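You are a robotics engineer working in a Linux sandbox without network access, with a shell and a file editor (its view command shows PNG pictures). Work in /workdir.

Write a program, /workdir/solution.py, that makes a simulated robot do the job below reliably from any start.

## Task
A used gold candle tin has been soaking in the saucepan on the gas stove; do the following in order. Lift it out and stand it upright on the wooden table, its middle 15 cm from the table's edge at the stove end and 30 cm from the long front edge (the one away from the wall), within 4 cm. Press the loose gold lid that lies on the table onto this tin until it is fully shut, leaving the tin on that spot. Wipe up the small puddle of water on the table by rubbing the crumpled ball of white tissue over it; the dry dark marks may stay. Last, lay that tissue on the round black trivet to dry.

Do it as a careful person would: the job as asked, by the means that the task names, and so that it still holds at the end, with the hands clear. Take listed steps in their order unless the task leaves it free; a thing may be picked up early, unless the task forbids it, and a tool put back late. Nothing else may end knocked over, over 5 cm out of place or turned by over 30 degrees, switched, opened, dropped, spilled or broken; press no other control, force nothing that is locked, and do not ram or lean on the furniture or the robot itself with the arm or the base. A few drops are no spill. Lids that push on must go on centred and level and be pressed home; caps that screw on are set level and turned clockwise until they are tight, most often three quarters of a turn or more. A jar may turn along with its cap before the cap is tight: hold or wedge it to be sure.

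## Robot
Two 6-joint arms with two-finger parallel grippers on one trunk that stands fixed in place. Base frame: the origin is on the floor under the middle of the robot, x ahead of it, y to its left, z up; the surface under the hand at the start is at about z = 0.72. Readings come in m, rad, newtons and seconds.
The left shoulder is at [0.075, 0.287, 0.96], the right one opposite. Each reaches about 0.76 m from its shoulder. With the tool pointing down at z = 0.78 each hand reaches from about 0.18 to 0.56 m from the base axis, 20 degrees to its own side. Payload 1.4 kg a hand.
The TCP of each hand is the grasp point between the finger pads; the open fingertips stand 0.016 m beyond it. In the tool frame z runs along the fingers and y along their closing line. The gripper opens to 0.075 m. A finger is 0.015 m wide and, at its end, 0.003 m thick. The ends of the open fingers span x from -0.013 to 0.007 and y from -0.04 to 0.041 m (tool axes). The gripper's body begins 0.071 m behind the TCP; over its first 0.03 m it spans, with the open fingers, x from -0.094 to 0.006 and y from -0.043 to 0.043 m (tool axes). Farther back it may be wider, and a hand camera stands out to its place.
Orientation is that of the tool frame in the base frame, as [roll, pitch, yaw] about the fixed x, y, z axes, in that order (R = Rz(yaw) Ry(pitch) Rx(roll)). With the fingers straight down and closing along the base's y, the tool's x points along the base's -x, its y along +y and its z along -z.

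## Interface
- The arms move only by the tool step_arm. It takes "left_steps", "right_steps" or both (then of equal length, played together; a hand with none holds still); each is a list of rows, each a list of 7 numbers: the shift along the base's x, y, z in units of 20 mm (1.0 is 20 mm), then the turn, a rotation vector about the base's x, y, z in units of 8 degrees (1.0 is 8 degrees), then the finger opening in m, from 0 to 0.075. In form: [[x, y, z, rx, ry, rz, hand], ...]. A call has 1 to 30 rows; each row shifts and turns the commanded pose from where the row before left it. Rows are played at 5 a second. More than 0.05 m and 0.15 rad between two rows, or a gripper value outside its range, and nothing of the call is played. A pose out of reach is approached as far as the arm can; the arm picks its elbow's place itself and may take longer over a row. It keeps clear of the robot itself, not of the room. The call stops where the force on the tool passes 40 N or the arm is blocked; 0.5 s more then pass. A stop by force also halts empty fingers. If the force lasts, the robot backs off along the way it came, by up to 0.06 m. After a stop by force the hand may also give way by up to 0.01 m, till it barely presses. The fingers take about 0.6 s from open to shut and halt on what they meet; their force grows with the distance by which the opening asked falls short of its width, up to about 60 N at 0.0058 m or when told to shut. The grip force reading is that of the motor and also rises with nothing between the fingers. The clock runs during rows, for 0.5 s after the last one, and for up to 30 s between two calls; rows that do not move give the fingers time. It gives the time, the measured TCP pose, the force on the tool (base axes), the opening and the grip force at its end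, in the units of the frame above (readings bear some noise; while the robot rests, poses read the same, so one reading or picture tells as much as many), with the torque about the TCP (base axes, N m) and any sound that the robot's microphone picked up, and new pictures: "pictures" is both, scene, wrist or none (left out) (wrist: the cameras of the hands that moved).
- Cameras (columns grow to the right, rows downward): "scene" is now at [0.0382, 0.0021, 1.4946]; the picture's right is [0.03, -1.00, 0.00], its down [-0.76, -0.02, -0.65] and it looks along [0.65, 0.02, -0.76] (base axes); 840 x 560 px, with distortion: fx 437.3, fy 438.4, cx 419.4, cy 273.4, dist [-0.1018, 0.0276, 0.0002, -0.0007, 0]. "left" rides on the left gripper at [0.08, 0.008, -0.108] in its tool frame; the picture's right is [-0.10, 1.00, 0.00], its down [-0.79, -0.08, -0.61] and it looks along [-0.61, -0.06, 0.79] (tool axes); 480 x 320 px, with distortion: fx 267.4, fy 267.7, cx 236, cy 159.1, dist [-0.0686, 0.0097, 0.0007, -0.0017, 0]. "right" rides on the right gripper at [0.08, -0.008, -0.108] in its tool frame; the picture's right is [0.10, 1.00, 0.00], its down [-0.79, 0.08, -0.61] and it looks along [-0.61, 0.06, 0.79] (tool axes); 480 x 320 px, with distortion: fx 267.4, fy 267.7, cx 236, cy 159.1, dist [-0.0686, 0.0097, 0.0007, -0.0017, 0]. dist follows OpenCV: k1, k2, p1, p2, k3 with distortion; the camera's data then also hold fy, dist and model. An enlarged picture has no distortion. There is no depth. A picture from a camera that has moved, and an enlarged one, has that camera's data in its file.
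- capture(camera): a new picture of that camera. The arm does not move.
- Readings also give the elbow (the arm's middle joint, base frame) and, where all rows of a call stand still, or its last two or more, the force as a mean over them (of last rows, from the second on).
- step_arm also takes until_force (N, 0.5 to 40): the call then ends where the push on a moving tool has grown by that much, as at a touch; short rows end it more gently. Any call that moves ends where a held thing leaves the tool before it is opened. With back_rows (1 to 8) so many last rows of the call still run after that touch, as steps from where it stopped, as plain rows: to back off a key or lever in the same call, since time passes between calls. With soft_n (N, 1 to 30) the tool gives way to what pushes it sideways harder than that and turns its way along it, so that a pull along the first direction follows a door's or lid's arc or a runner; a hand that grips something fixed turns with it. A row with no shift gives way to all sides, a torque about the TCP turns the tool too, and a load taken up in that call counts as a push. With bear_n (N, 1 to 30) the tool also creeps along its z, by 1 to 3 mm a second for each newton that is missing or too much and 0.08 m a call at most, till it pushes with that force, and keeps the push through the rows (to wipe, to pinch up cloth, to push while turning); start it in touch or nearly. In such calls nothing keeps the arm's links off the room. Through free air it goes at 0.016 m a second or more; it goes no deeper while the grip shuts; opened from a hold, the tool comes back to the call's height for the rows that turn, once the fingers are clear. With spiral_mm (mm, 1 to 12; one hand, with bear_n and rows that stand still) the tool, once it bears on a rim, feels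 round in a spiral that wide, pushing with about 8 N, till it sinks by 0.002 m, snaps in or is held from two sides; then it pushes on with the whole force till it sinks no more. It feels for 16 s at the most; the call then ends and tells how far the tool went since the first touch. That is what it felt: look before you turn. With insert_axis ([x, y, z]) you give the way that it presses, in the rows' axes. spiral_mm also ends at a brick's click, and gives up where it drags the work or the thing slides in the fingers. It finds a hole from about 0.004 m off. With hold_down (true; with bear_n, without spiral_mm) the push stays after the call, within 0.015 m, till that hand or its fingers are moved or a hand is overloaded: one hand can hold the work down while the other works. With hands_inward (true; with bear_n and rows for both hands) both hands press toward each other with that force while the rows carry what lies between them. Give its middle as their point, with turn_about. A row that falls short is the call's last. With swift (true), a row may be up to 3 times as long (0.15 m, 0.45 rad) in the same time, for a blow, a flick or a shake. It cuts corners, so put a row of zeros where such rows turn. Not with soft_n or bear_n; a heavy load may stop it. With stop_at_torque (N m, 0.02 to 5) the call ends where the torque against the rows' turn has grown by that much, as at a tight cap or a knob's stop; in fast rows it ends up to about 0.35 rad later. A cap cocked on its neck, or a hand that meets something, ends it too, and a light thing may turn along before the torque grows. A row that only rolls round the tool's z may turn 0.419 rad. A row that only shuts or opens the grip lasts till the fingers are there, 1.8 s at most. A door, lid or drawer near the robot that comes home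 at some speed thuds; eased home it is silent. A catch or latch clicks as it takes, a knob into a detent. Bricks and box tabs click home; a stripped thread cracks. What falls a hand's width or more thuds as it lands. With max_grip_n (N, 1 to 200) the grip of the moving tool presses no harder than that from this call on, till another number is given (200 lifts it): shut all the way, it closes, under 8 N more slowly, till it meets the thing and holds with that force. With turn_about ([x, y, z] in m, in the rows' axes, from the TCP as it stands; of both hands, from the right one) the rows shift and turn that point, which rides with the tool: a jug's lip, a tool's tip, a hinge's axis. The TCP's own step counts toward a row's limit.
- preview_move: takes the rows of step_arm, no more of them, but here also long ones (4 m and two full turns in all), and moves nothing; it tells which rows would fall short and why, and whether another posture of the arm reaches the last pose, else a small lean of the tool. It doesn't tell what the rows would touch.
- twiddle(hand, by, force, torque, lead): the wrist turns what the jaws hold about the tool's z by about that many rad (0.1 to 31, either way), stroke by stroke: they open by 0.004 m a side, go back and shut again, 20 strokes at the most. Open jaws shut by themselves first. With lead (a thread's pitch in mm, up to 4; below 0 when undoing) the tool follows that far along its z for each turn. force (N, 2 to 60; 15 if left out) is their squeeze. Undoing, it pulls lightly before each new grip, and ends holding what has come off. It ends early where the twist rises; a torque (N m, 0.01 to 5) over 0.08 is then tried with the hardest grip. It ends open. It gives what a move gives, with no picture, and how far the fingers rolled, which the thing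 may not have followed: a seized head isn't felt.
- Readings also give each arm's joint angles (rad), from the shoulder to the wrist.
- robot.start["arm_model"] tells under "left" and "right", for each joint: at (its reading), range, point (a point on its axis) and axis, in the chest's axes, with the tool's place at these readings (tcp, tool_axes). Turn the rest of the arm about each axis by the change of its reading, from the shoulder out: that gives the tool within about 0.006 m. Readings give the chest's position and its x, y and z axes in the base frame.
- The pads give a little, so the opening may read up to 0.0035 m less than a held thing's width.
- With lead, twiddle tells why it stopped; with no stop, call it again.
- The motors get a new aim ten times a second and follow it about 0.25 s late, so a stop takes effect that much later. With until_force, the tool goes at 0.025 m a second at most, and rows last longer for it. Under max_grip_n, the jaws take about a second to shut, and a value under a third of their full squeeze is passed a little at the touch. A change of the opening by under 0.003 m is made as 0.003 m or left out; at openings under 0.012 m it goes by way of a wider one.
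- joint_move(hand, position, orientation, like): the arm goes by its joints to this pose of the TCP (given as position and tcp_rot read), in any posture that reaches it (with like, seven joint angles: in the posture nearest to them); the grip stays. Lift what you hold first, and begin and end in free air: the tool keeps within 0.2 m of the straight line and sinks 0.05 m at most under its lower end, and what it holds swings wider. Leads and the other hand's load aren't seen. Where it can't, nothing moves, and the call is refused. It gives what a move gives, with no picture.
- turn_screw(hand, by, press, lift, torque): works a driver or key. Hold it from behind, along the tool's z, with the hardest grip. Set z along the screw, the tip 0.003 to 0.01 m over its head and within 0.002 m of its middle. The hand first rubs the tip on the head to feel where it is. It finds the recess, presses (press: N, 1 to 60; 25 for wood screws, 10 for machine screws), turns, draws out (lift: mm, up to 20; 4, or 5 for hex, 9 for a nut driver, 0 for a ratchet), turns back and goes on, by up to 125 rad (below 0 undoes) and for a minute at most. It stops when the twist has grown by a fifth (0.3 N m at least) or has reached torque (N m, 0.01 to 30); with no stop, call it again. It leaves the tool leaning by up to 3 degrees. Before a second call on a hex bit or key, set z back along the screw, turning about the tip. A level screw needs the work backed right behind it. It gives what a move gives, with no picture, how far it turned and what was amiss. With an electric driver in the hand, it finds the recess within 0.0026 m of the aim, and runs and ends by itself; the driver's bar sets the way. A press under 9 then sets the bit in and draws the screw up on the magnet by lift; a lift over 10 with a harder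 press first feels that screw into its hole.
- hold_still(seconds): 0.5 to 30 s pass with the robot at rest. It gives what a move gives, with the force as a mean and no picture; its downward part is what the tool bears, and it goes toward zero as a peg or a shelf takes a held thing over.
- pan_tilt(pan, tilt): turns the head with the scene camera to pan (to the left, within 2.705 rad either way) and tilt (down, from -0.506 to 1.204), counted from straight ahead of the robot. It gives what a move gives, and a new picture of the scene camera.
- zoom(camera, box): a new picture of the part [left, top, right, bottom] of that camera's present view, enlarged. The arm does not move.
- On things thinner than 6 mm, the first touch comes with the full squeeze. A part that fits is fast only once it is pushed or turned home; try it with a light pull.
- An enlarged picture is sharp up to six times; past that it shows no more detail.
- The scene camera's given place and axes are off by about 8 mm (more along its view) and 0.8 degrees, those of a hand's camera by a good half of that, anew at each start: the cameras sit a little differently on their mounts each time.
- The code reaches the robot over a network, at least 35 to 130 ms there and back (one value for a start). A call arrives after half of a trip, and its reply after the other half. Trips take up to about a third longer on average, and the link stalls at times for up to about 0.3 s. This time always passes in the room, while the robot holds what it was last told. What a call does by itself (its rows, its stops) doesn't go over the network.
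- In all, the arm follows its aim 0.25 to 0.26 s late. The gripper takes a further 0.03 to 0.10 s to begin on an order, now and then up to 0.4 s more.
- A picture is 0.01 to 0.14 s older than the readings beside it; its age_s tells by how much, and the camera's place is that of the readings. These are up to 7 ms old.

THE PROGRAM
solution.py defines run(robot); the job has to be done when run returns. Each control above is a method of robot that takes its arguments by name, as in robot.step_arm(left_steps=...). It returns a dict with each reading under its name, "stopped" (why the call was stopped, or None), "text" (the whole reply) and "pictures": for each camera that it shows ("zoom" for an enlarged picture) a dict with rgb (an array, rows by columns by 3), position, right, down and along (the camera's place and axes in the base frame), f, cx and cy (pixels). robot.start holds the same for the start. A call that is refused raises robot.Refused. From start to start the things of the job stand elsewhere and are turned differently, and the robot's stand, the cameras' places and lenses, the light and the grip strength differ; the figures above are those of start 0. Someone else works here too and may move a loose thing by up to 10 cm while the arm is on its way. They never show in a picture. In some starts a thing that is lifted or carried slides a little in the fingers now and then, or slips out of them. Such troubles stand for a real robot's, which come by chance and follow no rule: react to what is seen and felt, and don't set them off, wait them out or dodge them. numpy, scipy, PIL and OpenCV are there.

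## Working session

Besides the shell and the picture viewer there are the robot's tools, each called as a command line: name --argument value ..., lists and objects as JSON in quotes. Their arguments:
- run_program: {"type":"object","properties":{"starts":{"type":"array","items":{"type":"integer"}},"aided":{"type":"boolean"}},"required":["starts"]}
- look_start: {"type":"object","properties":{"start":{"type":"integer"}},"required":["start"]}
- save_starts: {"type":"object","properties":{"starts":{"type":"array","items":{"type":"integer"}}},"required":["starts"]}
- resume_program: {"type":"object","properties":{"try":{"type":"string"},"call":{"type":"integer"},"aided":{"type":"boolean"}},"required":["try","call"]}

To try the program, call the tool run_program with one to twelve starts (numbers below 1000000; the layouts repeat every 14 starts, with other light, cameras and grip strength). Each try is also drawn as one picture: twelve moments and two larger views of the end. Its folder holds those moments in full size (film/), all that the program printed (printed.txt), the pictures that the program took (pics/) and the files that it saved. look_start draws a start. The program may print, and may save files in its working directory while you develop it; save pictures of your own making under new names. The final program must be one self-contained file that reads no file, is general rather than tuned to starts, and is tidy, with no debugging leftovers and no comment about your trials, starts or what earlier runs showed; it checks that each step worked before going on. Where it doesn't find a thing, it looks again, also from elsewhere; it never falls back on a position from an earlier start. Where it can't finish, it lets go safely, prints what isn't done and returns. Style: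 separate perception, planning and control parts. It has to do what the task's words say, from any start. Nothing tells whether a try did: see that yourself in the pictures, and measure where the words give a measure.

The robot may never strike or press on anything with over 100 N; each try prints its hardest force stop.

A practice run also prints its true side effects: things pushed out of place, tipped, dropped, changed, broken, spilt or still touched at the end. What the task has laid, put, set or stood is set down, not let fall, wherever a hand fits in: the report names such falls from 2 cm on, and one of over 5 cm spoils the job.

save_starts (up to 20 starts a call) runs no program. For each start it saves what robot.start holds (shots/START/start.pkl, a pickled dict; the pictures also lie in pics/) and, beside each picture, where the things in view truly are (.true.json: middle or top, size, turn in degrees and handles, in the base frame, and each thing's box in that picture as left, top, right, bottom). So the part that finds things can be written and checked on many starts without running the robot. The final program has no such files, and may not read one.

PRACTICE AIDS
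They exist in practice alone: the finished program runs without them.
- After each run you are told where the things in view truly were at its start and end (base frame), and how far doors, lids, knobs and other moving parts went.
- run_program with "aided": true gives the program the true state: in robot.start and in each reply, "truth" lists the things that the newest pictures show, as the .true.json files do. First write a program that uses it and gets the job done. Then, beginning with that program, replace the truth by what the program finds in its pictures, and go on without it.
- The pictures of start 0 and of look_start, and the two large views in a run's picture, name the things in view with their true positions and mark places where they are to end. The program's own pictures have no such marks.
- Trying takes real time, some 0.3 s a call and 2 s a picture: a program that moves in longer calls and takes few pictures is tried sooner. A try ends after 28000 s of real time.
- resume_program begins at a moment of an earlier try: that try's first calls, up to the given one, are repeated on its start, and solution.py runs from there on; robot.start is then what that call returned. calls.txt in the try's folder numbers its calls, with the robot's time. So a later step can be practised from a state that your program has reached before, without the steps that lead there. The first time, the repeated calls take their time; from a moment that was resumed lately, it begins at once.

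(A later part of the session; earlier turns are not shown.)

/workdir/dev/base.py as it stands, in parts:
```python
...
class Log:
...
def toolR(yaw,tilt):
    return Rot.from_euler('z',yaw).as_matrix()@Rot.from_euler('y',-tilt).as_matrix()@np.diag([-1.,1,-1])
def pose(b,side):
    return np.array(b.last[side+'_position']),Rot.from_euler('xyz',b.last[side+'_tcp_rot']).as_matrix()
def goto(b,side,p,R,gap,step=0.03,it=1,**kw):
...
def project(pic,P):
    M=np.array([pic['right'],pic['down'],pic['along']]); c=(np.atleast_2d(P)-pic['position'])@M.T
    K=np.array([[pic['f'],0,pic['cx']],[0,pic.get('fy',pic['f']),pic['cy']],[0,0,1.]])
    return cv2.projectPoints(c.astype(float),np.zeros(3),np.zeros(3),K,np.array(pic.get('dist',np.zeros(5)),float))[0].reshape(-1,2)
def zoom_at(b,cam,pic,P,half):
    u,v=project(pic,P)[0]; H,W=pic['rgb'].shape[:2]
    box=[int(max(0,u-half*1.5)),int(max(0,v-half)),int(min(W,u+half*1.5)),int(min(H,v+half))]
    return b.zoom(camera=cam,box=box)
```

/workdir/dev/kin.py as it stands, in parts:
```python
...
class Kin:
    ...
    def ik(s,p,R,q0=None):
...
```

View /workdir/dev/a.png

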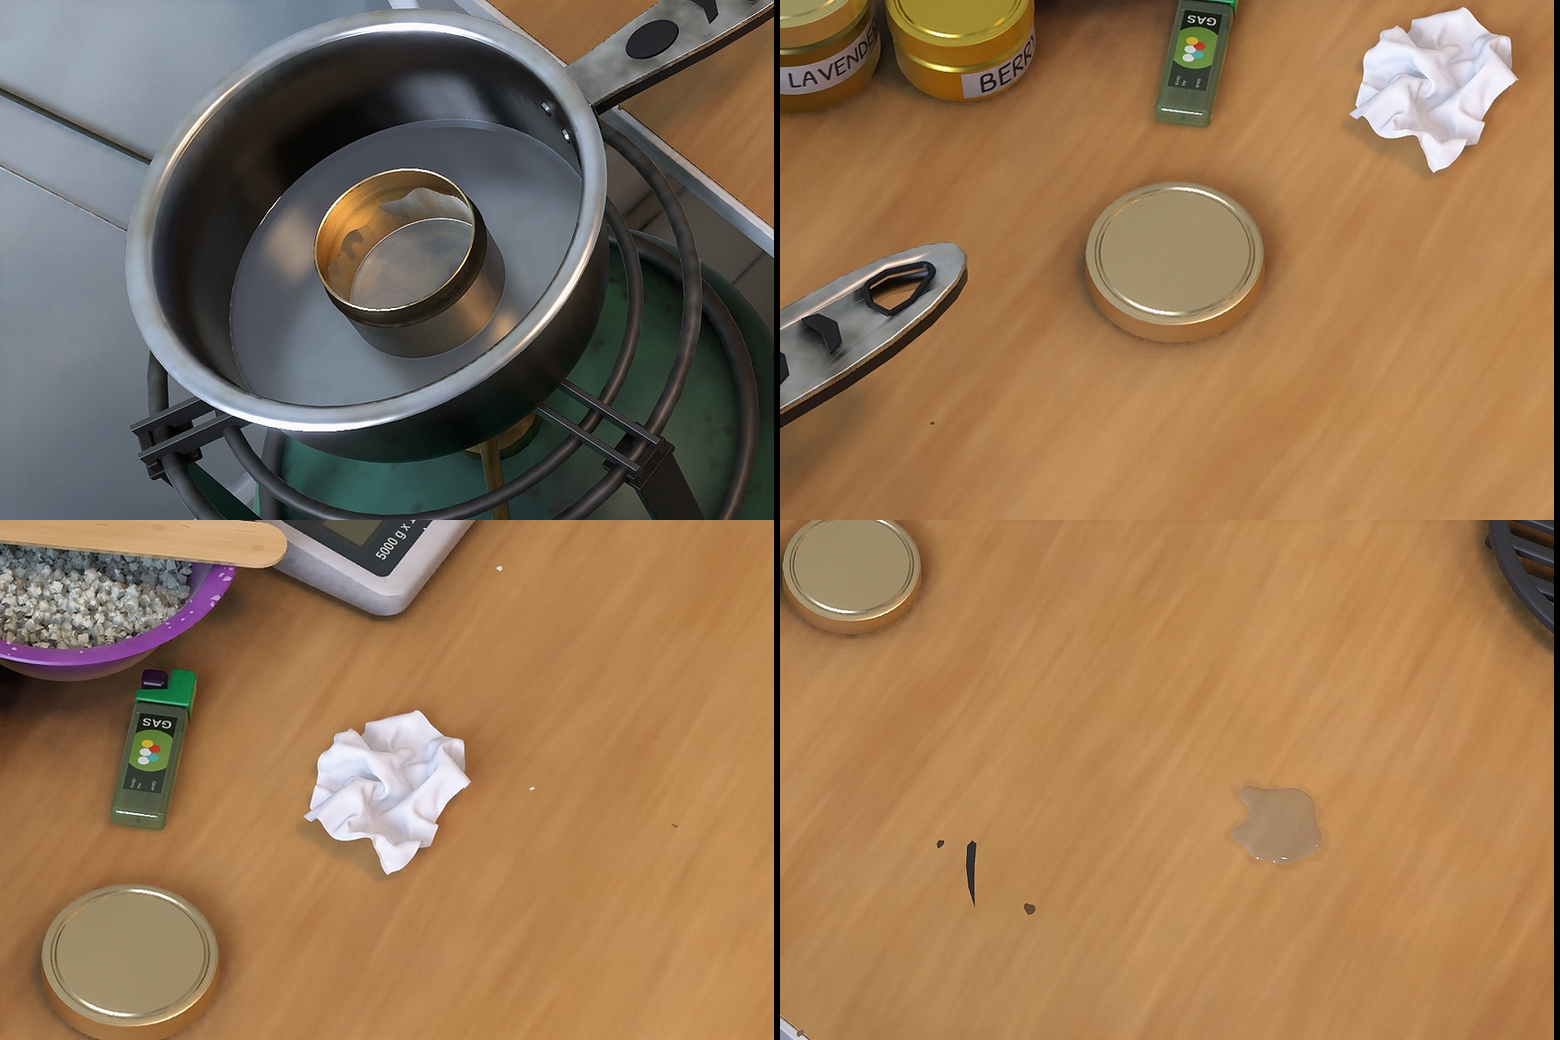

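View /workdir/dev/b.png

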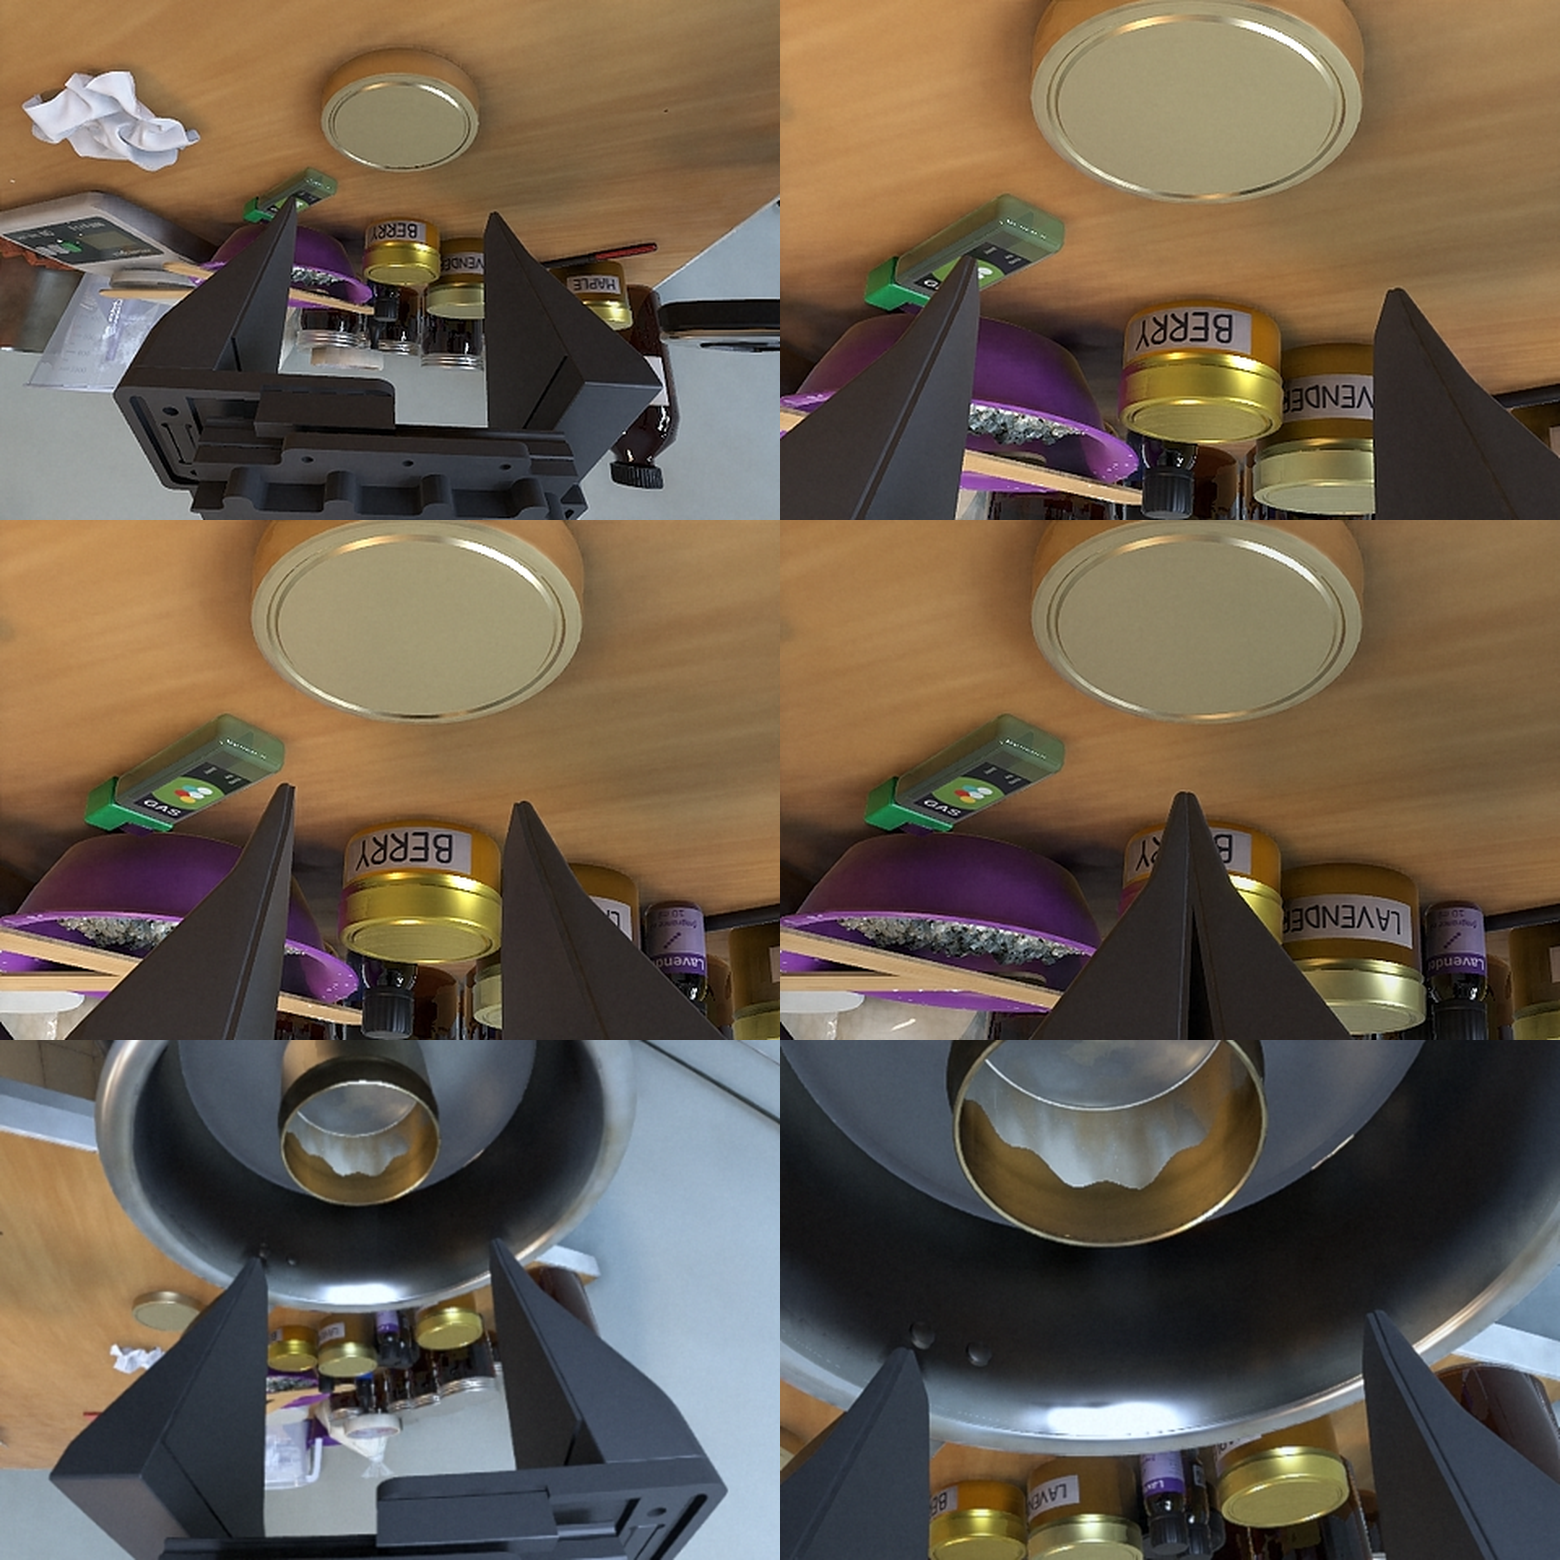

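```bash
cd /workdir; cat > dev/util.py <<'E'
import pickle, numpy as np, cv2, sys
sys.path.insert(0,'/workdir/dev')
from base import *
def load(run):
    L=[]
    with open(f'/workdir/runs/{run}/log.pkl','rb') as h:
        while True:
            try: L.append(pickle.load(h))
            except EOFError: break
    return L
def circ(c,r,n=90,R=np.eye(3)):
    t=np.linspace(0,2*np.pi,n,endpoint=False)
    return np.array(c)+np.c_[r*np.cos(t),r*np.sin(t),0*t]@R.T
def draw(im,uv,col=(0,255,0),k=1,rad=1):
    for u,v in uv:
        if abs(u)<5000 and abs(v)<5000: cv2.circle(im,(int(round(((u+.5)*k-.5)*16)),int(round(((v+.5)*k-.5)*16))),rad*16,col,-1,cv2.LINE_AA,4)
def save(f,ims,cols=2):
    h=max(i.shape[0] for i in ims); w=max(i.shape[1] for i in ims); rows=(len(ims)+cols-1)//cols
    M=np.zeros((rows*h,cols*w,3),np.uint8)
    for n,i in enumerate(ims):
        if i.ndim==2: i=np.dstack([i]*3)
        M[n//cols*h:n//cols*h+i.shape[0],n%cols*w:n%cols*w+i.shape[1]]=i
    cv2.imwrite(f,M[...,::-1])
E
cat > dev/t.py <<'E'
from util import *
L=load('002_start0')
ims=[]
for n,cam in [(14,'zoom'),(26,'left'),(0,'right'),(0,'left')]:
    o=L[n][2]; p=o['pictures'][cam]; im=cv2.resize(p['rgb'],None,fx=1.5,fy=1.5,interpolation=cv2.INTER_CUBIC)
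    for c,r in [((0.58,-0.042,0.732),.0355),((0.389,0.2335,0.802),.034),((0.701,0.035,0.757),.03),((0.704,0.103,0.775),.0335),((0.556,-0.457,0.738),.09)]:
        draw(im,project(p,circ(c,r,40)),k=1.5)
    side='right' if cam!='left' else 'left'
    s=L[n-1][2] if cam=='zoom' else o
    P=np.array(s[side+'_position']); R=Rot.from_euler('xyz',s[side+'_tcp_rot']).as_matrix()
    draw(im,project(p,P+np.array([[0,.0375,.016],[0,-.0375,.016],[0,0,0]])@R.T),(255,0,0),1.5,2)
    print(R.T@(p['position']-P), np.array([p['right'],p['down'],p['along']])@R)
    ims.append(im)
save('dev/a.png',ims)
E
python3 dev/t.py
```

```text
[ 0.07958974 -0.00700932 -0.10793328] [[ 9.78133585e-02  9.95217254e-01 -4.16851922e-04]
 [-7.87537082e-01  7.71395698e-02 -6.11310634e-01]
 [-6.08406680e-01  6.01186611e-02  7.91427633e-01]]
[ 0.07967889  0.0089366  -0.10938959] [[-9.70499461e-02  9.95224475e-01  5.21520668e-05]
 [-7.87670913e-01 -7.67671494e-02 -6.11361356e-01]
 [-6.08479225e-01 -5.93978544e-02  7.91387085e-01]]
[ 0.07978935 -0.00754133 -0.10791186] [[ 9.62977223e-02  9.95377107e-01  2.69526881e-04]
 [-7.88266632e-01  7.63602419e-02 -6.10534545e-01]
 [-6.07655865e-01  5.85187409e-02  7.92019897e-01]]
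[ 0.07956955  0.00913713 -0.10919382] [[-0.09851345  0.99515764  0.00118236]
 [-0.78739235 -0.07728848 -0.61161661]
 [-0.60854919 -0.06109345  0.79111655]]
```

View /workdir/dev/a.png

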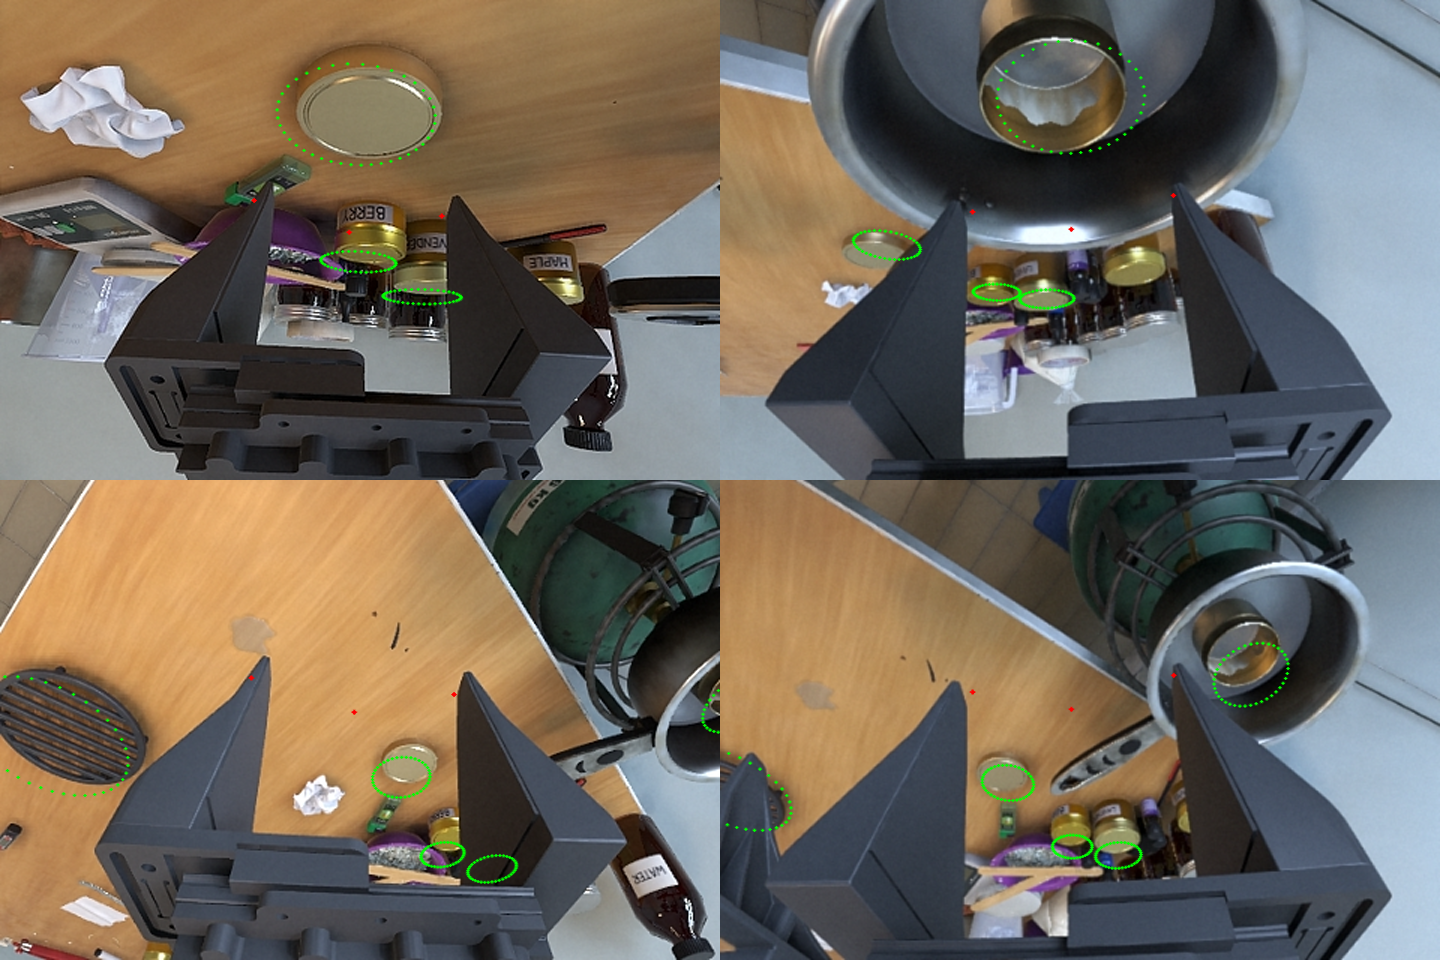

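```bash
cd /workdir; cat > dev/t.py <<'E'
from util import *
from kin import Kin
st=pickle.load(open('shots/0/start.pkl','rb')); K=Kin(st,'right')
p=np.array([0.36,0.0,1.0]); v=p-np.array([0.03,0,1.48]); v/=np.linalg.norm(v)
z=np.array([0,1.,0]); y=-v; R=np.c_[np.cross(y,z),y,z]
print(K.ik(p,R), R.round(3))
x=-v; R=np.c_[x,np.cross(z,x),z]
print(K.ik(p,R), R.round(3))
x=v; R=np.c_[x,np.cross(z,x),z]
print(K.ik(p,R), R.round(3))
E
python3 dev/t.py
cat > dev/e2.py <<'E'
def run(robot):
    b=Log(robot); r=np.radians
    goto(b,'left',[0.26,0.48,0.99],toolR(r(20),0),0.075)
    p=np.array([0.36,0.0,1.0]); v=p-np.array([0.03,0,1.48]); v/=np.linalg.norm(v); z=np.array([0,1.,0])
    goto(b,'right',p,toolR(0,0),0.075)
    y=-v; R=np.c_[np.cross(y,z),y,z]
    goto(b,'right',p,R,0.0,it=2)
    pic=b.pan_tilt(pan=-0.1,tilt=1.0)['pictures']['scene']
    zoom_at(b,'scene',pic,p-0.06*z,100)
    zoom_at(b,'scene',pic,p,47)
    x=-v; R=np.c_[x,np.cross(z,x),z]
    goto(b,'right',p,R,0.075,it=2)
    zoom_at(b,'scene',pic,p-0.06*z,100)
    zoom_at(b,'scene',pic,p,50)
E
cat dev/base.py dev/e2.py > solution.py
```

```text
(array([ 0.37842501,  0.36140583,  0.        ,  2.2555666 , -1.04604876,
        0.37833109,  0.96840955]), np.float64(6.002797366172123e-09)) [[-0.824 -0.567  0.   ]
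 [ 0.    -0.     1.   ]
 [-0.567  0.824  0.   ]]
(array([ 0.35313797,  0.40140546,  0.        ,  2.22003055, -0.59615932,
        0.31320363,  2.05949   ]), np.float64(0.03293431892285303)) [[-0.567  0.824  0.   ]
 [-0.    -0.     1.   ]
 [ 0.824  0.567  0.   ]]
(array([ 0.45225189,  0.15289822,  0.        ,  2.47942735, -1.06141779,
        0.45215751, -0.60236952]), np.float64(1.0508776994205368e-11)) [[ 0.567 -0.824  0.   ]
 [ 0.     0.     1.   ]
 [-0.824 -0.567  0.   ]]
```

run_program --starts '[0]'

```text
start 0: the program ran to its end; ended at 15 s after 11 calls; force stops 0; side effects: none; picture: runs/003_start0/film.png
truly, at the start (base frame, m): used tin middle [0.389, 0.233, 0.775], turned -45.0 degrees; table middle top [0.601, -0.177, 0.72], turned -45.0 degrees; crumpled tissue middle [0.658, -0.157, 0.729], its own corners [[0.613, -0.15, 0.726], [0.663, -0.19, 0.72], [0.699, -0.158, 0.72], [0.656, -0.124, 0.721]], 61% lying open; trivet top [0.556, -0.457, 0.738], turned -122.0 degrees; saucepan middle [0.431, 0.176, 0.785], turned -57.0 degrees; tin lid middle [0.58, -0.042, 0.726], turned -45.0 degrees; gas knob middle [0.272, 0.213, 0.644], turned to -0.0 degrees (shut 0.0, open -120.0)
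truly, at the end (base frame, m): used tin middle [0.389, 0.233, 0.775], turned -45.0 degrees; crumpled tissue middle [0.658, -0.157, 0.729], its own corners [[0.613, -0.15, 0.726], [0.663, -0.19, 0.72], [0.699, -0.158, 0.72], [0.656, -0.124, 0.721]], 61% lying open; saucepan middle [0.431, 0.176, 0.785], turned -57.0 degrees; tin lid middle [0.58, -0.042, 0.726], turned -45.0 degrees; gas knob middle [0.272, 0.213, 0.644], turned to -0.0 degrees (shut 0.0, open -120.0); tin lid middle [0.701, 0.035, 0.751], turned -43.0 degrees; tin lid middle [0.704, 0.103, 0.769], turned -51.0 degrees; pen cap middle [0.623, 0.198, 0.724], turned -108.0 degrees; lighter middle [0.69, -0.062, 0.726], turned -15.0 degrees; bottle cap middle [0.692, 0.158, 0.772], turned -37.0 degrees; candle tin middle [0.701, 0.035, 0.738], turned -43.0 degrees; candle tin middle [0.704, 0.103, 0.747], turned -51.0 degrees; oil bottle middle [0.692, 0.158, 0.749], turned -37.0 degrees; tin lid middle [0.677, 0.226, 0.769], turned -47.0 degrees
truly, parts that move: gas knob turns from 0 (shut) to -120 (open) degrees: -0 at the start, -0 to -0 on the way, -0 at the end
1 left err mm [-0.8 -3.8 -1.4] deg [-0.2  0.2 -0. ] F [-4.9, -4.2, -3.4] q [-0.672, 0.136, 0.0, 1.646, 1.363, 1.571, -0.323] None
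2 right err mm [-18.6 -41.4  -8.8] deg [ 0.8 -0.3  0.1] F [-4.9, -3.9, -3.0] q [0.668, 0.586, 0.0, 1.018, 1.525, 1.564, 0.667] None
3 right err mm [1.3 1.1 2.1] deg [-0.3 -0.2 -0.4] F [-2.9, 0.1, 2.9] q [0.38, 0.349, 0.0, 2.251, -1.012, 0.389, 0.949] None
4 right err mm [0.2 0.7 0.1] deg [-0.2 -0.3 -0.1] F [0.1, 1.3, 1.1] q [0.38, 0.356, 0.0, 2.255, -1.028, 0.382, 0.953] None
8 right err mm [-0.3 -1.  -8.5] deg [ -1.6 -23.1   0.7] F [3.4, 1.9, -2.8] q [0.374, 0.515, 0.0, 2.281, -1.136, 0.367, 2.054] None
9 right err mm [-0.5 -2.1 -5.1] deg [ -3.4 -18.    1.3] F [0.0, 0.9, -1.9] q [0.37, 0.471, 0.0, 2.281, -1.011, 0.363, 2.063] None
```

```bash
cd /workdir; cat > dev/t.py <<'E'
from util import *
L=load('003_start0')
ims=[]
for n,m,plane,step in [(6,5,'xz',0.02),(7,5,'xz',0.01),(10,9,'yz',0.02),(11,9,'yz',0.01)]:
    p=L[n][2]['pictures']['zoom']; s=L[m][2]; im=p['rgb'].copy()
    im=(255*(im/255.)**0.6).astype(np.uint8)
    P=np.array(s['right_position']); R=Rot.from_euler('xyz',s['right_tcp_rot']).as_matrix()
    g=np.array([[a,0,c] if plane=='xz' else [0,a,c] for a in np.arange(-.12,.121,step) for c in np.arange(-.2,.03,step)])
    draw(im,project(p,P+g@R.T),(0,255,0),1,1); draw(im,project(p,P),(255,0,0),1,3)
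    ims.append(cv2.resize(im,(750,500),interpolation=cv2.INTER_AREA))
save('dev/a.png',ims)
E
python3 dev/t.py
```

```text
(no output)
```

View /workdir/dev/a.png

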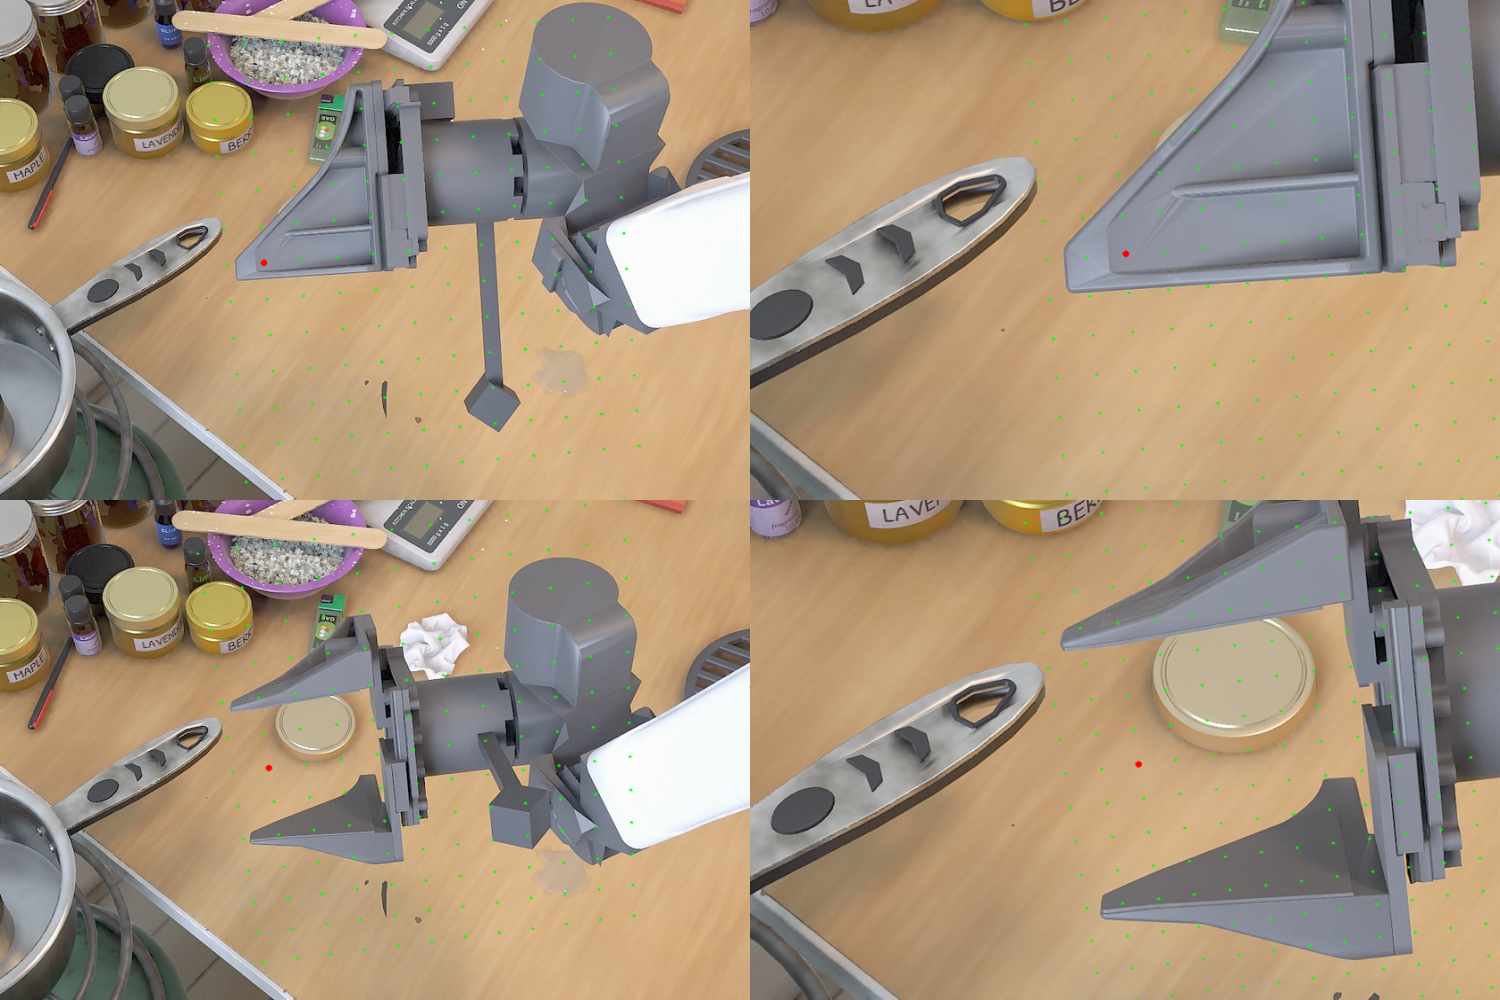

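```bash
cd /workdir; cat > dev/e3.py <<'E'
def run(robot):
    b=Log(robot); r=np.radians
    goto(b,'left',[0.26,0.48,0.99],toolR(r(20),0),0.075)
    R=toolR(r(26),r(33))
    goto(b,'right',[0.45,-0.15,0.9],R,0.075)
    goto(b,'right',[0.565,-0.05,0.82],R,0.075)
    o=goto(b,'right',[0.565,-0.05,0.775],R,0.075,pictures='wrist')
    b.zoom(camera='right',box=[150,100,210,140]); b.zoom(camera='right',box=[275,108,335,148])
    rad=np.array([np.cos(r(26)),np.sin(r(26)),0]); lat=np.array([-rad[1],rad[0],0]); up=np.array([0,0,1.])
    p0,_=pose(b,'right'); cmd=np.zeros(3)
    for name,ax in (('lat',lat),('rad',rad),('up',up)):
        for d in [0,1.5,1.5,1.5,1.5,1.5,-1.5,-1.5,-1.5,-1.5,-1.5,-1.5,-1.5,-1.5,1.5,1.5,1.5]:
            v=ax*d/20; cmd+=ax*d
            o=b.step_arm(right_steps=[[float(v[0]),float(v[1]),float(v[2]),0,0,0,0.075]])
            p,_=pose(b,'right'); B=np.array([lat,rad,up])
            print(b.n,name,(B@cmd).round(1),(B@(p-p0)*1e3).round(1),(B@np.array(o['right_ft_force'])).round(1),o['right_joint angles'])
            b.zoom(camera='right',box=[135,20,345,160])
E
cat dev/base.py dev/e3.py > solution.py
```

```text
(no output)
```

run_program --starts '[0]' --aided true

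```text
start 0: the program ran to its end; ended at 51 s after 108 calls; force stops 0; side effects: none; picture: runs/004_start0/film.png
truly, at the start (base frame, m): used tin middle [0.389, 0.233, 0.775], turned -45.0 degrees; table middle top [0.601, -0.177, 0.72], turned -45.0 degrees; crumpled tissue middle [0.658, -0.157, 0.729], its own corners [[0.613, -0.15, 0.726], [0.663, -0.19, 0.72], [0.699, -0.158, 0.72], [0.656, -0.124, 0.721]], 61% lying open; trivet top [0.556, -0.457, 0.738], turned -122.0 degrees; saucepan middle [0.431, 0.176, 0.785], turned -57.0 degrees; tin lid middle [0.58, -0.042, 0.726], turned -45.0 degrees; gas knob middle [0.272, 0.213, 0.644], turned to -0.0 degrees (shut 0.0, open -120.0)
truly, at the end (base frame, m): used tin middle [0.389, 0.233, 0.775], turned -45.0 degrees; table middle top [0.601, -0.177, 0.72], turned -45.0 degrees; crumpled tissue middle [0.658, -0.157, 0.729], its own corners [[0.613, -0.15, 0.726], [0.663, -0.19, 0.72], [0.699, -0.158, 0.72], [0.656, -0.124, 0.721]], 61% lying open; tin lid middle [0.58, -0.042, 0.726], turned -45.0 degrees; lighter middle [0.69, -0.062, 0.726], turned -15.0 degrees; tin lid middle [0.701, 0.035, 0.751], turned -43.0 degrees; candle tin middle [0.701, 0.035, 0.738], turned -43.0 degrees; tin lid middle [0.704, 0.103, 0.769], turned -51.0 degrees; candle tin middle [0.704, 0.103, 0.747], turned -51.0 degrees; bottle cap middle [0.754, 0.054, 0.772], turned -60.0 degrees; plastic bowl middle [0.78, -0.033, 0.742], turned -45.0 degrees; oil bottle middle [0.754, 0.054, 0.749], turned -60.0 degrees; wooden stick middle [0.783, -0.025, 0.765], turned -103.0 degrees; bottle cap middle [0.692, 0.158, 0.772], turned -37.0 degrees; oil bottle middle [0.692, 0.158, 0.749],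 turned -37.0 degrees; pen cap middle [0.623, 0.198, 0.724], turned -108.0 degrees
truly, parts that move: gas knob turns from 0 (shut) to -120 (open) degrees: -0 at the start, -0 to -0 on the way, -0 at the end; lighter button slides from 0 (shut) to 4 (open) mm: -0 at the start, -0 to -0 on the way, -0 at the end
.021, 0.0, 1.211, 0.351, 1.578, 0.007]
61 rad [0. 0. 0.] [ -0.3  -3.8 -12.9] [-0.7  4.7 -1.1] [0.461, 1.021, 0.0, 1.225, 0.346, 1.578, 0.007]
63 rad [ 0.  -1.5  0. ] [  0.1  -6.8 -15.6] [-0.2  4.7 -2.4] [0.461, 1.018, 0.0, 1.241, 0.339, 1.578, 0.007]
65 rad [ 0. -3.  0.] [ -0.7  -8.  -15. ] [ 0.6  6.6 -1.6] [0.459, 1.011, 0.0, 1.25, 0.335, 1.578, 0.007]
67 rad [ 0.  -4.5  0. ] [ -0.2  -9.3 -14.3] [-0.8  6.9 -1.5] [0.461, 1.004, 0.0, 1.262, 0.33, 1.578, 0.007]
69 rad [ 0. -3.  0.] [ -0.   -9.3 -14.4] [-0.5 -0.7 -0.9] [0.461, 1.004, 0.0, 1.262, 0.33, 1.578, 0.007]
71 rad [ 0.  -1.5  0. ] [  0.3  -8.  -13.1] [ 0.9 -8.7 -0.4] [0.461, 1.005, 0.0, 1.257, 0.33, 1.578, 0.007]
73 rad [0. 0. 0.] [ 0.6 -3.6 -9.2] [ 0.4 -7.4  0.6] [0.461, 1.005, 0.0, 1.243, 0.332, 1.578, 0.009]
75 up [0. 0. 0.] [ 0.6 -3.5 -9. ] [-0.7 -4.   0.2] [0.461, 1.005, 0.0, 1.243, 0.332, 1.578, 0.007]
77 up [0.  0.  1.5] [ 0.6 -3.  -8.1] [-1.3 -4.  -0.1] [0.461, 1.005, 0.0, 1.239, 0.333, 1.578, 0.009]
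79 up [0. 0. 3.] [ 0.4 -3.8 -8.3] [-0.3 -3.8 -1.3] [0.461, 1.005, 0.0, 1.239, 0.339, 1.578, 0.009]
81 up [0.  0.  4.5] [ 0.6 -3.  -6.9] [-0.5 -0.9 -1. ] [0.461, 1.005, 0.0, 1.234, 0.344, 1.578, 0.007]
83 up [0. 0. 6.] [ 0.2 -3.  -6.9] [-0.1 -0.  -2. ] [0.461, 1.005, 0.0, 1.234, 0.344, 1.578, 0.007]
85 up [0.  0.  7.5] [-0.2 -4.6 -7.4] [ 0.4  0.2 -1.9] [0.461, 1.004, 0.0, 1.234, 0.351, 1.578, 0.007]
87 up [0. 0. 6.] [ 0.4 -4.7 -7.6] [ 0.3  3.3 -0.6] [0.461, 1.005, 0.0, 1.234, 0.351, 1.578, 0.007]
89 up [0.  0.  4.5] [ 0.2 -4.7 -7.6] [-0.5  1.7 -1. ] [0.461, 1.005, 0.0, 1.234, 0.351, 1.578, 0.007]
91 up [0. 0. 3.] [-0.  -4.7 -7.7] [-0.8 -3.1 -0.9] [0.461, 1.005, 0.0, 1.234, 0.351, 1.578, 0.007]
93 up [0.  0.  1.5] [ 0.1 -4.  -7.4] [0.6 2.3 0.1] [0.461, 1.005, 0.0, 1.234, 0.347, 1.578, 0.007]
95 up [0. 0. 0.] [-0.3 -3.9 -7.5] [-0.6 -0.4 -0.1] [0.459, 1.005, 0.0, 1.234, 0.347, 1.578, 0.007]
97 up [ 0.   0.  -1.5] [-0.3 -3.  -7.3] [-0.1 -0.5  0.7] [0.461, 1.005, 0.0, 1.234, 0.342, 1.578, 0.007]
99 up [ 0.  0. -3.] [-0.2 -2.5 -7. ] [-0.1 -1.3  0.6] [0.461, 1.005, 0.0, 1.234, 0.339, 1.578, 0.007]
101 up [ 0.   0.  -4.5] [ 0.7 -1.6 -7. ] [-0.  -8.8  2.8] [0.461, 1.005, 0.0, 1.234, 0.337, 1.578, 0.009]
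103 up [ 0.  0. -3.] [ 0.2 -1.6 -6.6] [-0.6 -4.4  1.7] [0.461, 1.005, 0.0, 1.234, 0.337, 1.578, 0.007]
105 up [ 0.   0.  -1.5] [ 0.2 -1.6 -6.6] [-0.7 -2.4  0.5] [0.461, 1.005, 0.0, 1.234, 0.337, 1.578, 0.007]
107 up [0. 0. 0.] [ 0.2 -1.5 -6.5] [ 0.5 -3.1 -0.7] [0.461, 1.005, 0.0, 1.234, 0.337, 1.578, 0.007]
```

```bash
cd /workdir; head -28 runs/004_start0/printed.txt | cut -c1-150
```

```text
1 left err mm [-0.8 -3.8 -1.4] deg [-0.2  0.2 -0. ] F [-4.9, -4.2, -3.4] q [-0.672, 0.136, 0.0, 1.646, 1.363, 1.571, -0.323] None
2 right err mm [-0.4  0.   5. ] deg [ 0.  -0.4 -0.2] F [1.1, 1.5, 1.6] q [0.356, 0.25, 0.0, 1.908, 0.403, 1.522, -0.08] None
3 right err mm [ 0.2 -0.5  0. ] deg [ 0.3 -0.2  0.3] F [-5.5, -2.7, 0.8] q [0.457, 0.908, 0.0, 1.216, 0.436, 1.567, 0.002] None
4 right err mm [2.2 0.5 1.9] deg [-0.   0.2 -0.1] F [-0.5, 0.0, 0.7] q [0.459, 0.995, 0.0, 1.229, 0.346, 1.573, 0.005] None
7 lat [0. 0. 0.] [0. 0. 0.] [-1.3  0.1  1.1] [0.459, 0.995, 0.0, 1.229, 0.346, 1.573, 0.005]
9 lat [1.5 0.  0. ] [ 2.1  0.  -0.2] [-0.  -1.6  1.7] [0.463, 0.995, 0.0, 1.229, 0.346, 1.574, 0.009]
11 lat [3. 0. 0.] [ 3.5 -0.1 -0.2] [-1.   1.3  1.9] [0.466, 0.995, 0.0, 1.229, 0.346, 1.576, 0.01]
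13 lat [4.5 0.  0. ] [ 4.8 -0.1 -0.2] [0.2 1.6 2.7] [0.468, 0.995, 0.0, 1.229, 0.346, 1.576, 0.012]
15 lat [6. 0. 0.] [ 6.  -0.1  0. ] [-0.8  0.8  1.3] [0.471, 0.995, 0.0, 1.229, 0.346, 1.578, 0.014]
17 lat [7.5 0.  0. ] [ 8.1 -0.9 -0.8] [-0.   2.8  0.7] [0.475, 0.995, 0.0, 1.234, 0.344, 1.58, 0.017]
19 lat [6. 0. 0.] [ 7.2 -1.1 -1.4] [ 0.4 -0.7  1.6] [0.473, 0.995, 0.0, 1.234, 0.342, 1.58, 0.017]
21 lat [4.5 0.  0. ] [ 6.1 -1.4 -1.6] [-0.1  1.7  1.3] [0.471, 0.995, 0.0, 1.236, 0.342, 1.58, 0.017]
23 lat [3. 0. 0.] [ 5.3 -1.2 -1.7] [0.2 0.3 0.9] [0.469, 0.995, 0.0, 1.236, 0.342, 1.578, 0.016]
25 lat [1.5 0.  0. ] [ 4.4 -1.4 -1.9] [ 0.3 -4.1  1.3] [0.468, 0.995, 0.0, 1.234, 0.342, 1.578, 0.016]
27 lat [0. 0. 0.] [ 2.4 -1.2 -1.8] [ 0.7 -2.   0.1] [0.464, 0.995, 0.0, 1.236, 0.342, 1.578, 0.012]
29 lat [-1.5 -0.   0. ] [ 0.9 -1.4 -1.7] [ 0.9 -4.5  1.3] [0.461, 0.995, 0.0, 1.234, 0.342, 1.578, 0.01]
31 lat [-3. -0.  0.] [-1.  -1.2 -1.9] [ 0.6 -3.7  1.2] [0.459, 0.995, 0.0, 1.234, 0.342, 1.578, 0.009]
33 lat [-4.5 -0.   0. ] [-1.9 -1.4 -2.3] [ 1.2 -4.9  2.9] [0.457, 0.995, 0.0, 1.236, 0.342, 1.578, 0.007]
35 lat [-3. -0.  0.] [-1.4 -1.4 -2. ] [-0.8 -1.7  0.2] [0.457, 0.995, 0.0, 1.236, 0.342, 1.578, 0.007]
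37 lat [-1.5 -0.   0. ] [-1.1 -1.3 -1.8] [ 1.1 -1.9  2.1] [0.459, 0.995, 0.0, 1.236, 0.342, 1.578, 0.007]
39 lat [0. 0. 0.] [-0.3 -1.4 -2.1] [-0.3 -5.6  1.2] [0.461, 0.995, 0.0, 1.234, 0.342, 1.578, 0.007]
41 rad [0. 0. 0.] [-0.2 -1.3 -2. ] [-0.5 -4.2  1.3] [0.461, 0.995, 0.0, 1.234, 0.342, 1.578, 0.007]
43 rad [-0.   1.5  0. ] [-0.1 -1.3 -2.3] [-1.1 -6.7  0. ] [0.461, 0.997, 0.0, 1.234, 0.342, 1.578, 0.007]
45 rad [-0.  3.  0.] [ 0.3  1.  -2.4] [-0.5 -5.9 -0.6] [0.461, 1.004, 0.0, 1.222, 0.344, 1.578, 0.007]
47 rad [-0.   4.5  0. ] [ 0.5  3.3 -1.6] [  0.1 -10.    1.8] [0.461, 1.009, 0.0, 1.21, 0.347, 1.578, 0.009]
49 rad [-0.  6.  0.] [ 0.4  4.9 -2.7] [ 0.2 -6.8  0.8] [0.461, 1.018, 0.0, 1.196, 0.353, 1.578, 0.007]
51 rad [-0.   7.5  0. ] [ 0.9  6.4 -2.3] [ -1.1 -11.3   2.1] [0.463, 1.025, 0.0, 1.182, 0.36, 1.578, 0.009]
53 rad [-0.  6.  0.] [ 0.8  6.6 -1.4] [-0.8  0.9  0.6] [0.463, 1.023, 0.0, 1.183, 0.36, 1.578, 0.009]
```

```bash
cd /workdir; cat > dev/t.py <<'E'
from util import *
from kin import Kin
np.set_printoptions(linewidth=200,suppress=True)
L=load('004_start0'); st=L[0][2]; K=Kin(st,'right')
p=np.array(st['right_position']); R=Rot.from_euler('xyz',st['right_tcp_rot']).as_matrix()
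for n,(name,kw,o) in enumerate(L):
    if name!='step_arm' or 'right_steps' not in kw: continue
    for r in kw['right_steps']:
        p=p+np.array(r[:3])*.02; R=Rot.from_rotvec(np.array(r[3:6])*np.radians(8)).as_matrix()@R
    q=np.array(o['right_joint angles']); qc,e=K.ik(p,R,q)
    pm=np.array(o['right_position']); Rm=Rot.from_euler('xyz',o['right_tcp_rot']).as_matrix(); qm,_=K.ik(pm,Rm,q)
    if n<10 or n>38: print(n,(qc[K.idx]*1e3).round(),((qc-qm)[K.idx]*1e3).round(),((qm-q)[K.idx]*1e3).round())
E
python3 dev/t.py
```

```text
2 [ 355.  262. 1911.  395. 1517.  -83.] [-1. 13.  2. -7. -4. -2.] [ 0. -1.  1. -1. -1. -1.]
3 [ 459.  928. 1193.  451. 1569.    3.] [  2.  19. -20.  13.   3.   3.] [ 0.  1. -3.  3. -0. -1.]
4 [ 462. 1007. 1231.  340. 1577.    8.] [ 3. 12.  2. -5.  4.  2.] [-0. -0. -0. -1.  0.  1.]
7 [ 462. 1007. 1231.  340. 1577.    8.] [ 3. 12.  2. -5.  4.  2.] [-0. -0. -0. -1.  0.  1.]
9 [ 465. 1007. 1231.  340. 1578.   11.] [ 2. 11.  4. -7.  4.  3.] [-0.  1. -2.  1.  0. -1.]
39 [ 462. 1007. 1231.  340. 1577.    8.] [ 2. 11. -3. -3. -0.  1.] [-2.  1. -0.  1. -1.  0.]
41 [ 462. 1007. 1231.  340. 1577.    8.] [ 2. 11. -3. -3. -0.  1.] [-1.  1. -1.  1. -1.  0.]
43 [ 462. 1013. 1219.  346. 1577.    8.] [  2.  17. -15.   3.  -0.   0.] [-1. -0. -1.  1. -1.  1.]
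45 [ 462. 1020. 1206.  352. 1577.    8.] [  1.  15. -14.   7.   0.   2.] [-1.  0. -2.  1. -1. -1.]
47 [ 462. 1026. 1194.  358. 1577.    8.] [  1.  17. -15.  10.  -1.   0.] [-0.  0. -1.  1. -1. -1.]
49 [ 462. 1032. 1181.  364. 1577.    8.] [  1.  15. -15.  13.  -0.   0.] [-0. -0.  0. -2. -1.  0.]
51 [ 462. 1039. 1168.  371. 1577.    8.] [  0.  15. -15.  12.  -1.  -0.] [-2. -1.  1. -1. -0. -1.]
53 [ 462. 1032. 1181.  364. 1577.    8.] [ 0.  9.  0.  2. -1. -0.] [-2.  0. -2.  2. -0. -1.]
55 [ 462. 1026. 1194.  358. 1577.    8.] [1. 3. 5. 1. 0. 1.] [-0. -0. -0. -0. -1. -0.]
57 [ 462. 1020. 1206.  352. 1577.    8.] [ 0. -4.  5. -3. -3. -0.] [ 1.  0. -3.  2.  2. -1.]
59 [ 462. 1013. 1219.  346. 1577.    8.] [ 2. -8.  7. -4. -2.  1.] [-1.  0.  1. -1.  1.  0.]
61 [ 462. 1007. 1231.  340. 1577.    8.] [  2. -14.   6.  -7.  -2.   0.] [-1. -0. -1.  0.  1.  1.]
63 [ 462. 1001. 1243.  334. 1577.    8.] [  1. -16.   2.  -4.  -2.   0.] [-0. -0.  0. -1.  1.  1.]
65 [ 462.  995. 1255.  328. 1577.    8.] [  3. -16.   3.  -5.  -1.   1.] [ 0. -0.  2. -2. -0.  0.]
67 [ 462.  989. 1267.  322. 1577.    8.] [  2. -15.   5.  -7.  -1.   2.] [-1.  0.  0. -1.  0. -1.]
69 [ 462.  995. 1255.  328. 1577.    8.] [  1. -11.  -4.  -5.  -2.   1.] [-1.  2. -3.  3.  0. -0.]
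71 [ 462. 1001. 1243.  334. 1577.    8.] [  1.  -3. -15.   5.  -2.  -0.] [ 0. -1.  1. -1.  1.  1.]
73 [ 462. 1007. 1231.  340. 1577.    8.] [ -0.   2. -12.   9.  -3.  -0.] [ 1.  1.  0. -1.  2. -0.]
75 [ 462. 1007. 1231.  340. 1577.    8.] [  1.   2. -11.   8.  -1.   0.] [ 0.  1. -1. -0. -1.  1.]
77 [ 462. 1004. 1230.  344. 1577.    8.] [ 1. -1. -8.  8. -1.  0.] [ 0.  1. -1.  3. -1. -1.]
79 [ 462. 1002. 1229.  347. 1577.    8.] [  0.  -4. -10.   9.  -3.  -0.] [ 0.  0. -0. -0.  2. -1.]
81 [ 462.  999. 1228.  351. 1577.    8.] [ 1. -7. -5.  8.  0.  1.] [-0.  0. -1. -1. -1. -0.]
83 [ 462.  996. 1227.  355. 1577.    8.] [  1. -11.  -3.   8.  -1.   0.] [-0.  2. -5.  4.  0.  1.]
85 [ 462.  993. 1225.  359. 1577.    8.] [  2. -11.  -8.   9.  -1.   2.] [-1.  1. -0. -1.  0. -1.]
87 [ 462.  996. 1227.  355. 1577.    8.] [ 1. -9. -8.  5. -2.  1.] [ 0. -0.  0. -1.  1.  0.]
89 [ 462.  999. 1228.  351. 1577.    8.] [ 1. -6. -6.  2. -2.  1.] [-0. -0.  0. -1.  1. -0.]
91 [ 462. 1002. 1229.  347. 1577.    8.] [ 1. -5. -2. -6. -2.  2.] [-1.  2. -4.  3.  0. -0.]
93 [ 462. 1004. 1230.  344. 1577.    8.] [ 1. -0. -6. -1. -2.  1.] [-0. -1.  2. -2.  1. -0.]
95 [ 462. 1007. 1231.  340. 1577.    8.] [ 2.  1. -1. -9. -0.  1.] [ 0.  1. -2.  2. -1.  0.]
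97 [ 462. 1010. 1232.  336. 1577.    8.] [ 2.  4. -2. -6. -0.  1.] [-2.  1. -0.  0. -1.  0.]
99 [ 462. 1013. 1233.  332. 1577.    8.] [ 2.  7. -1. -8. -0.  1.] [-1.  1. -1.  2. -1.  1.]
101 [ 462. 1016. 1234.  328. 1577.    8.] [ -0.   8.   2. -10.  -3.  -0.] [ 1.  2. -3.  1.  2. -0.]
103 [ 462. 1013. 1233.  332. 1577.    8.] [ 1.  6.  2. -7. -0.  1.] [-1.  2. -3.  2. -1.  0.]
105 [ 462. 1010. 1232.  336. 1577.    8.] [ 1.  3.  1. -3. -0.  1.] [-1.  2. -3.  2. -1.  0.]
107 [ 462. 1007. 1231.  340. 1577.    8.] [ 2.  0.  1.  0. -0.  1.] [-1.  2. -4.  3. -1.  0.]
```

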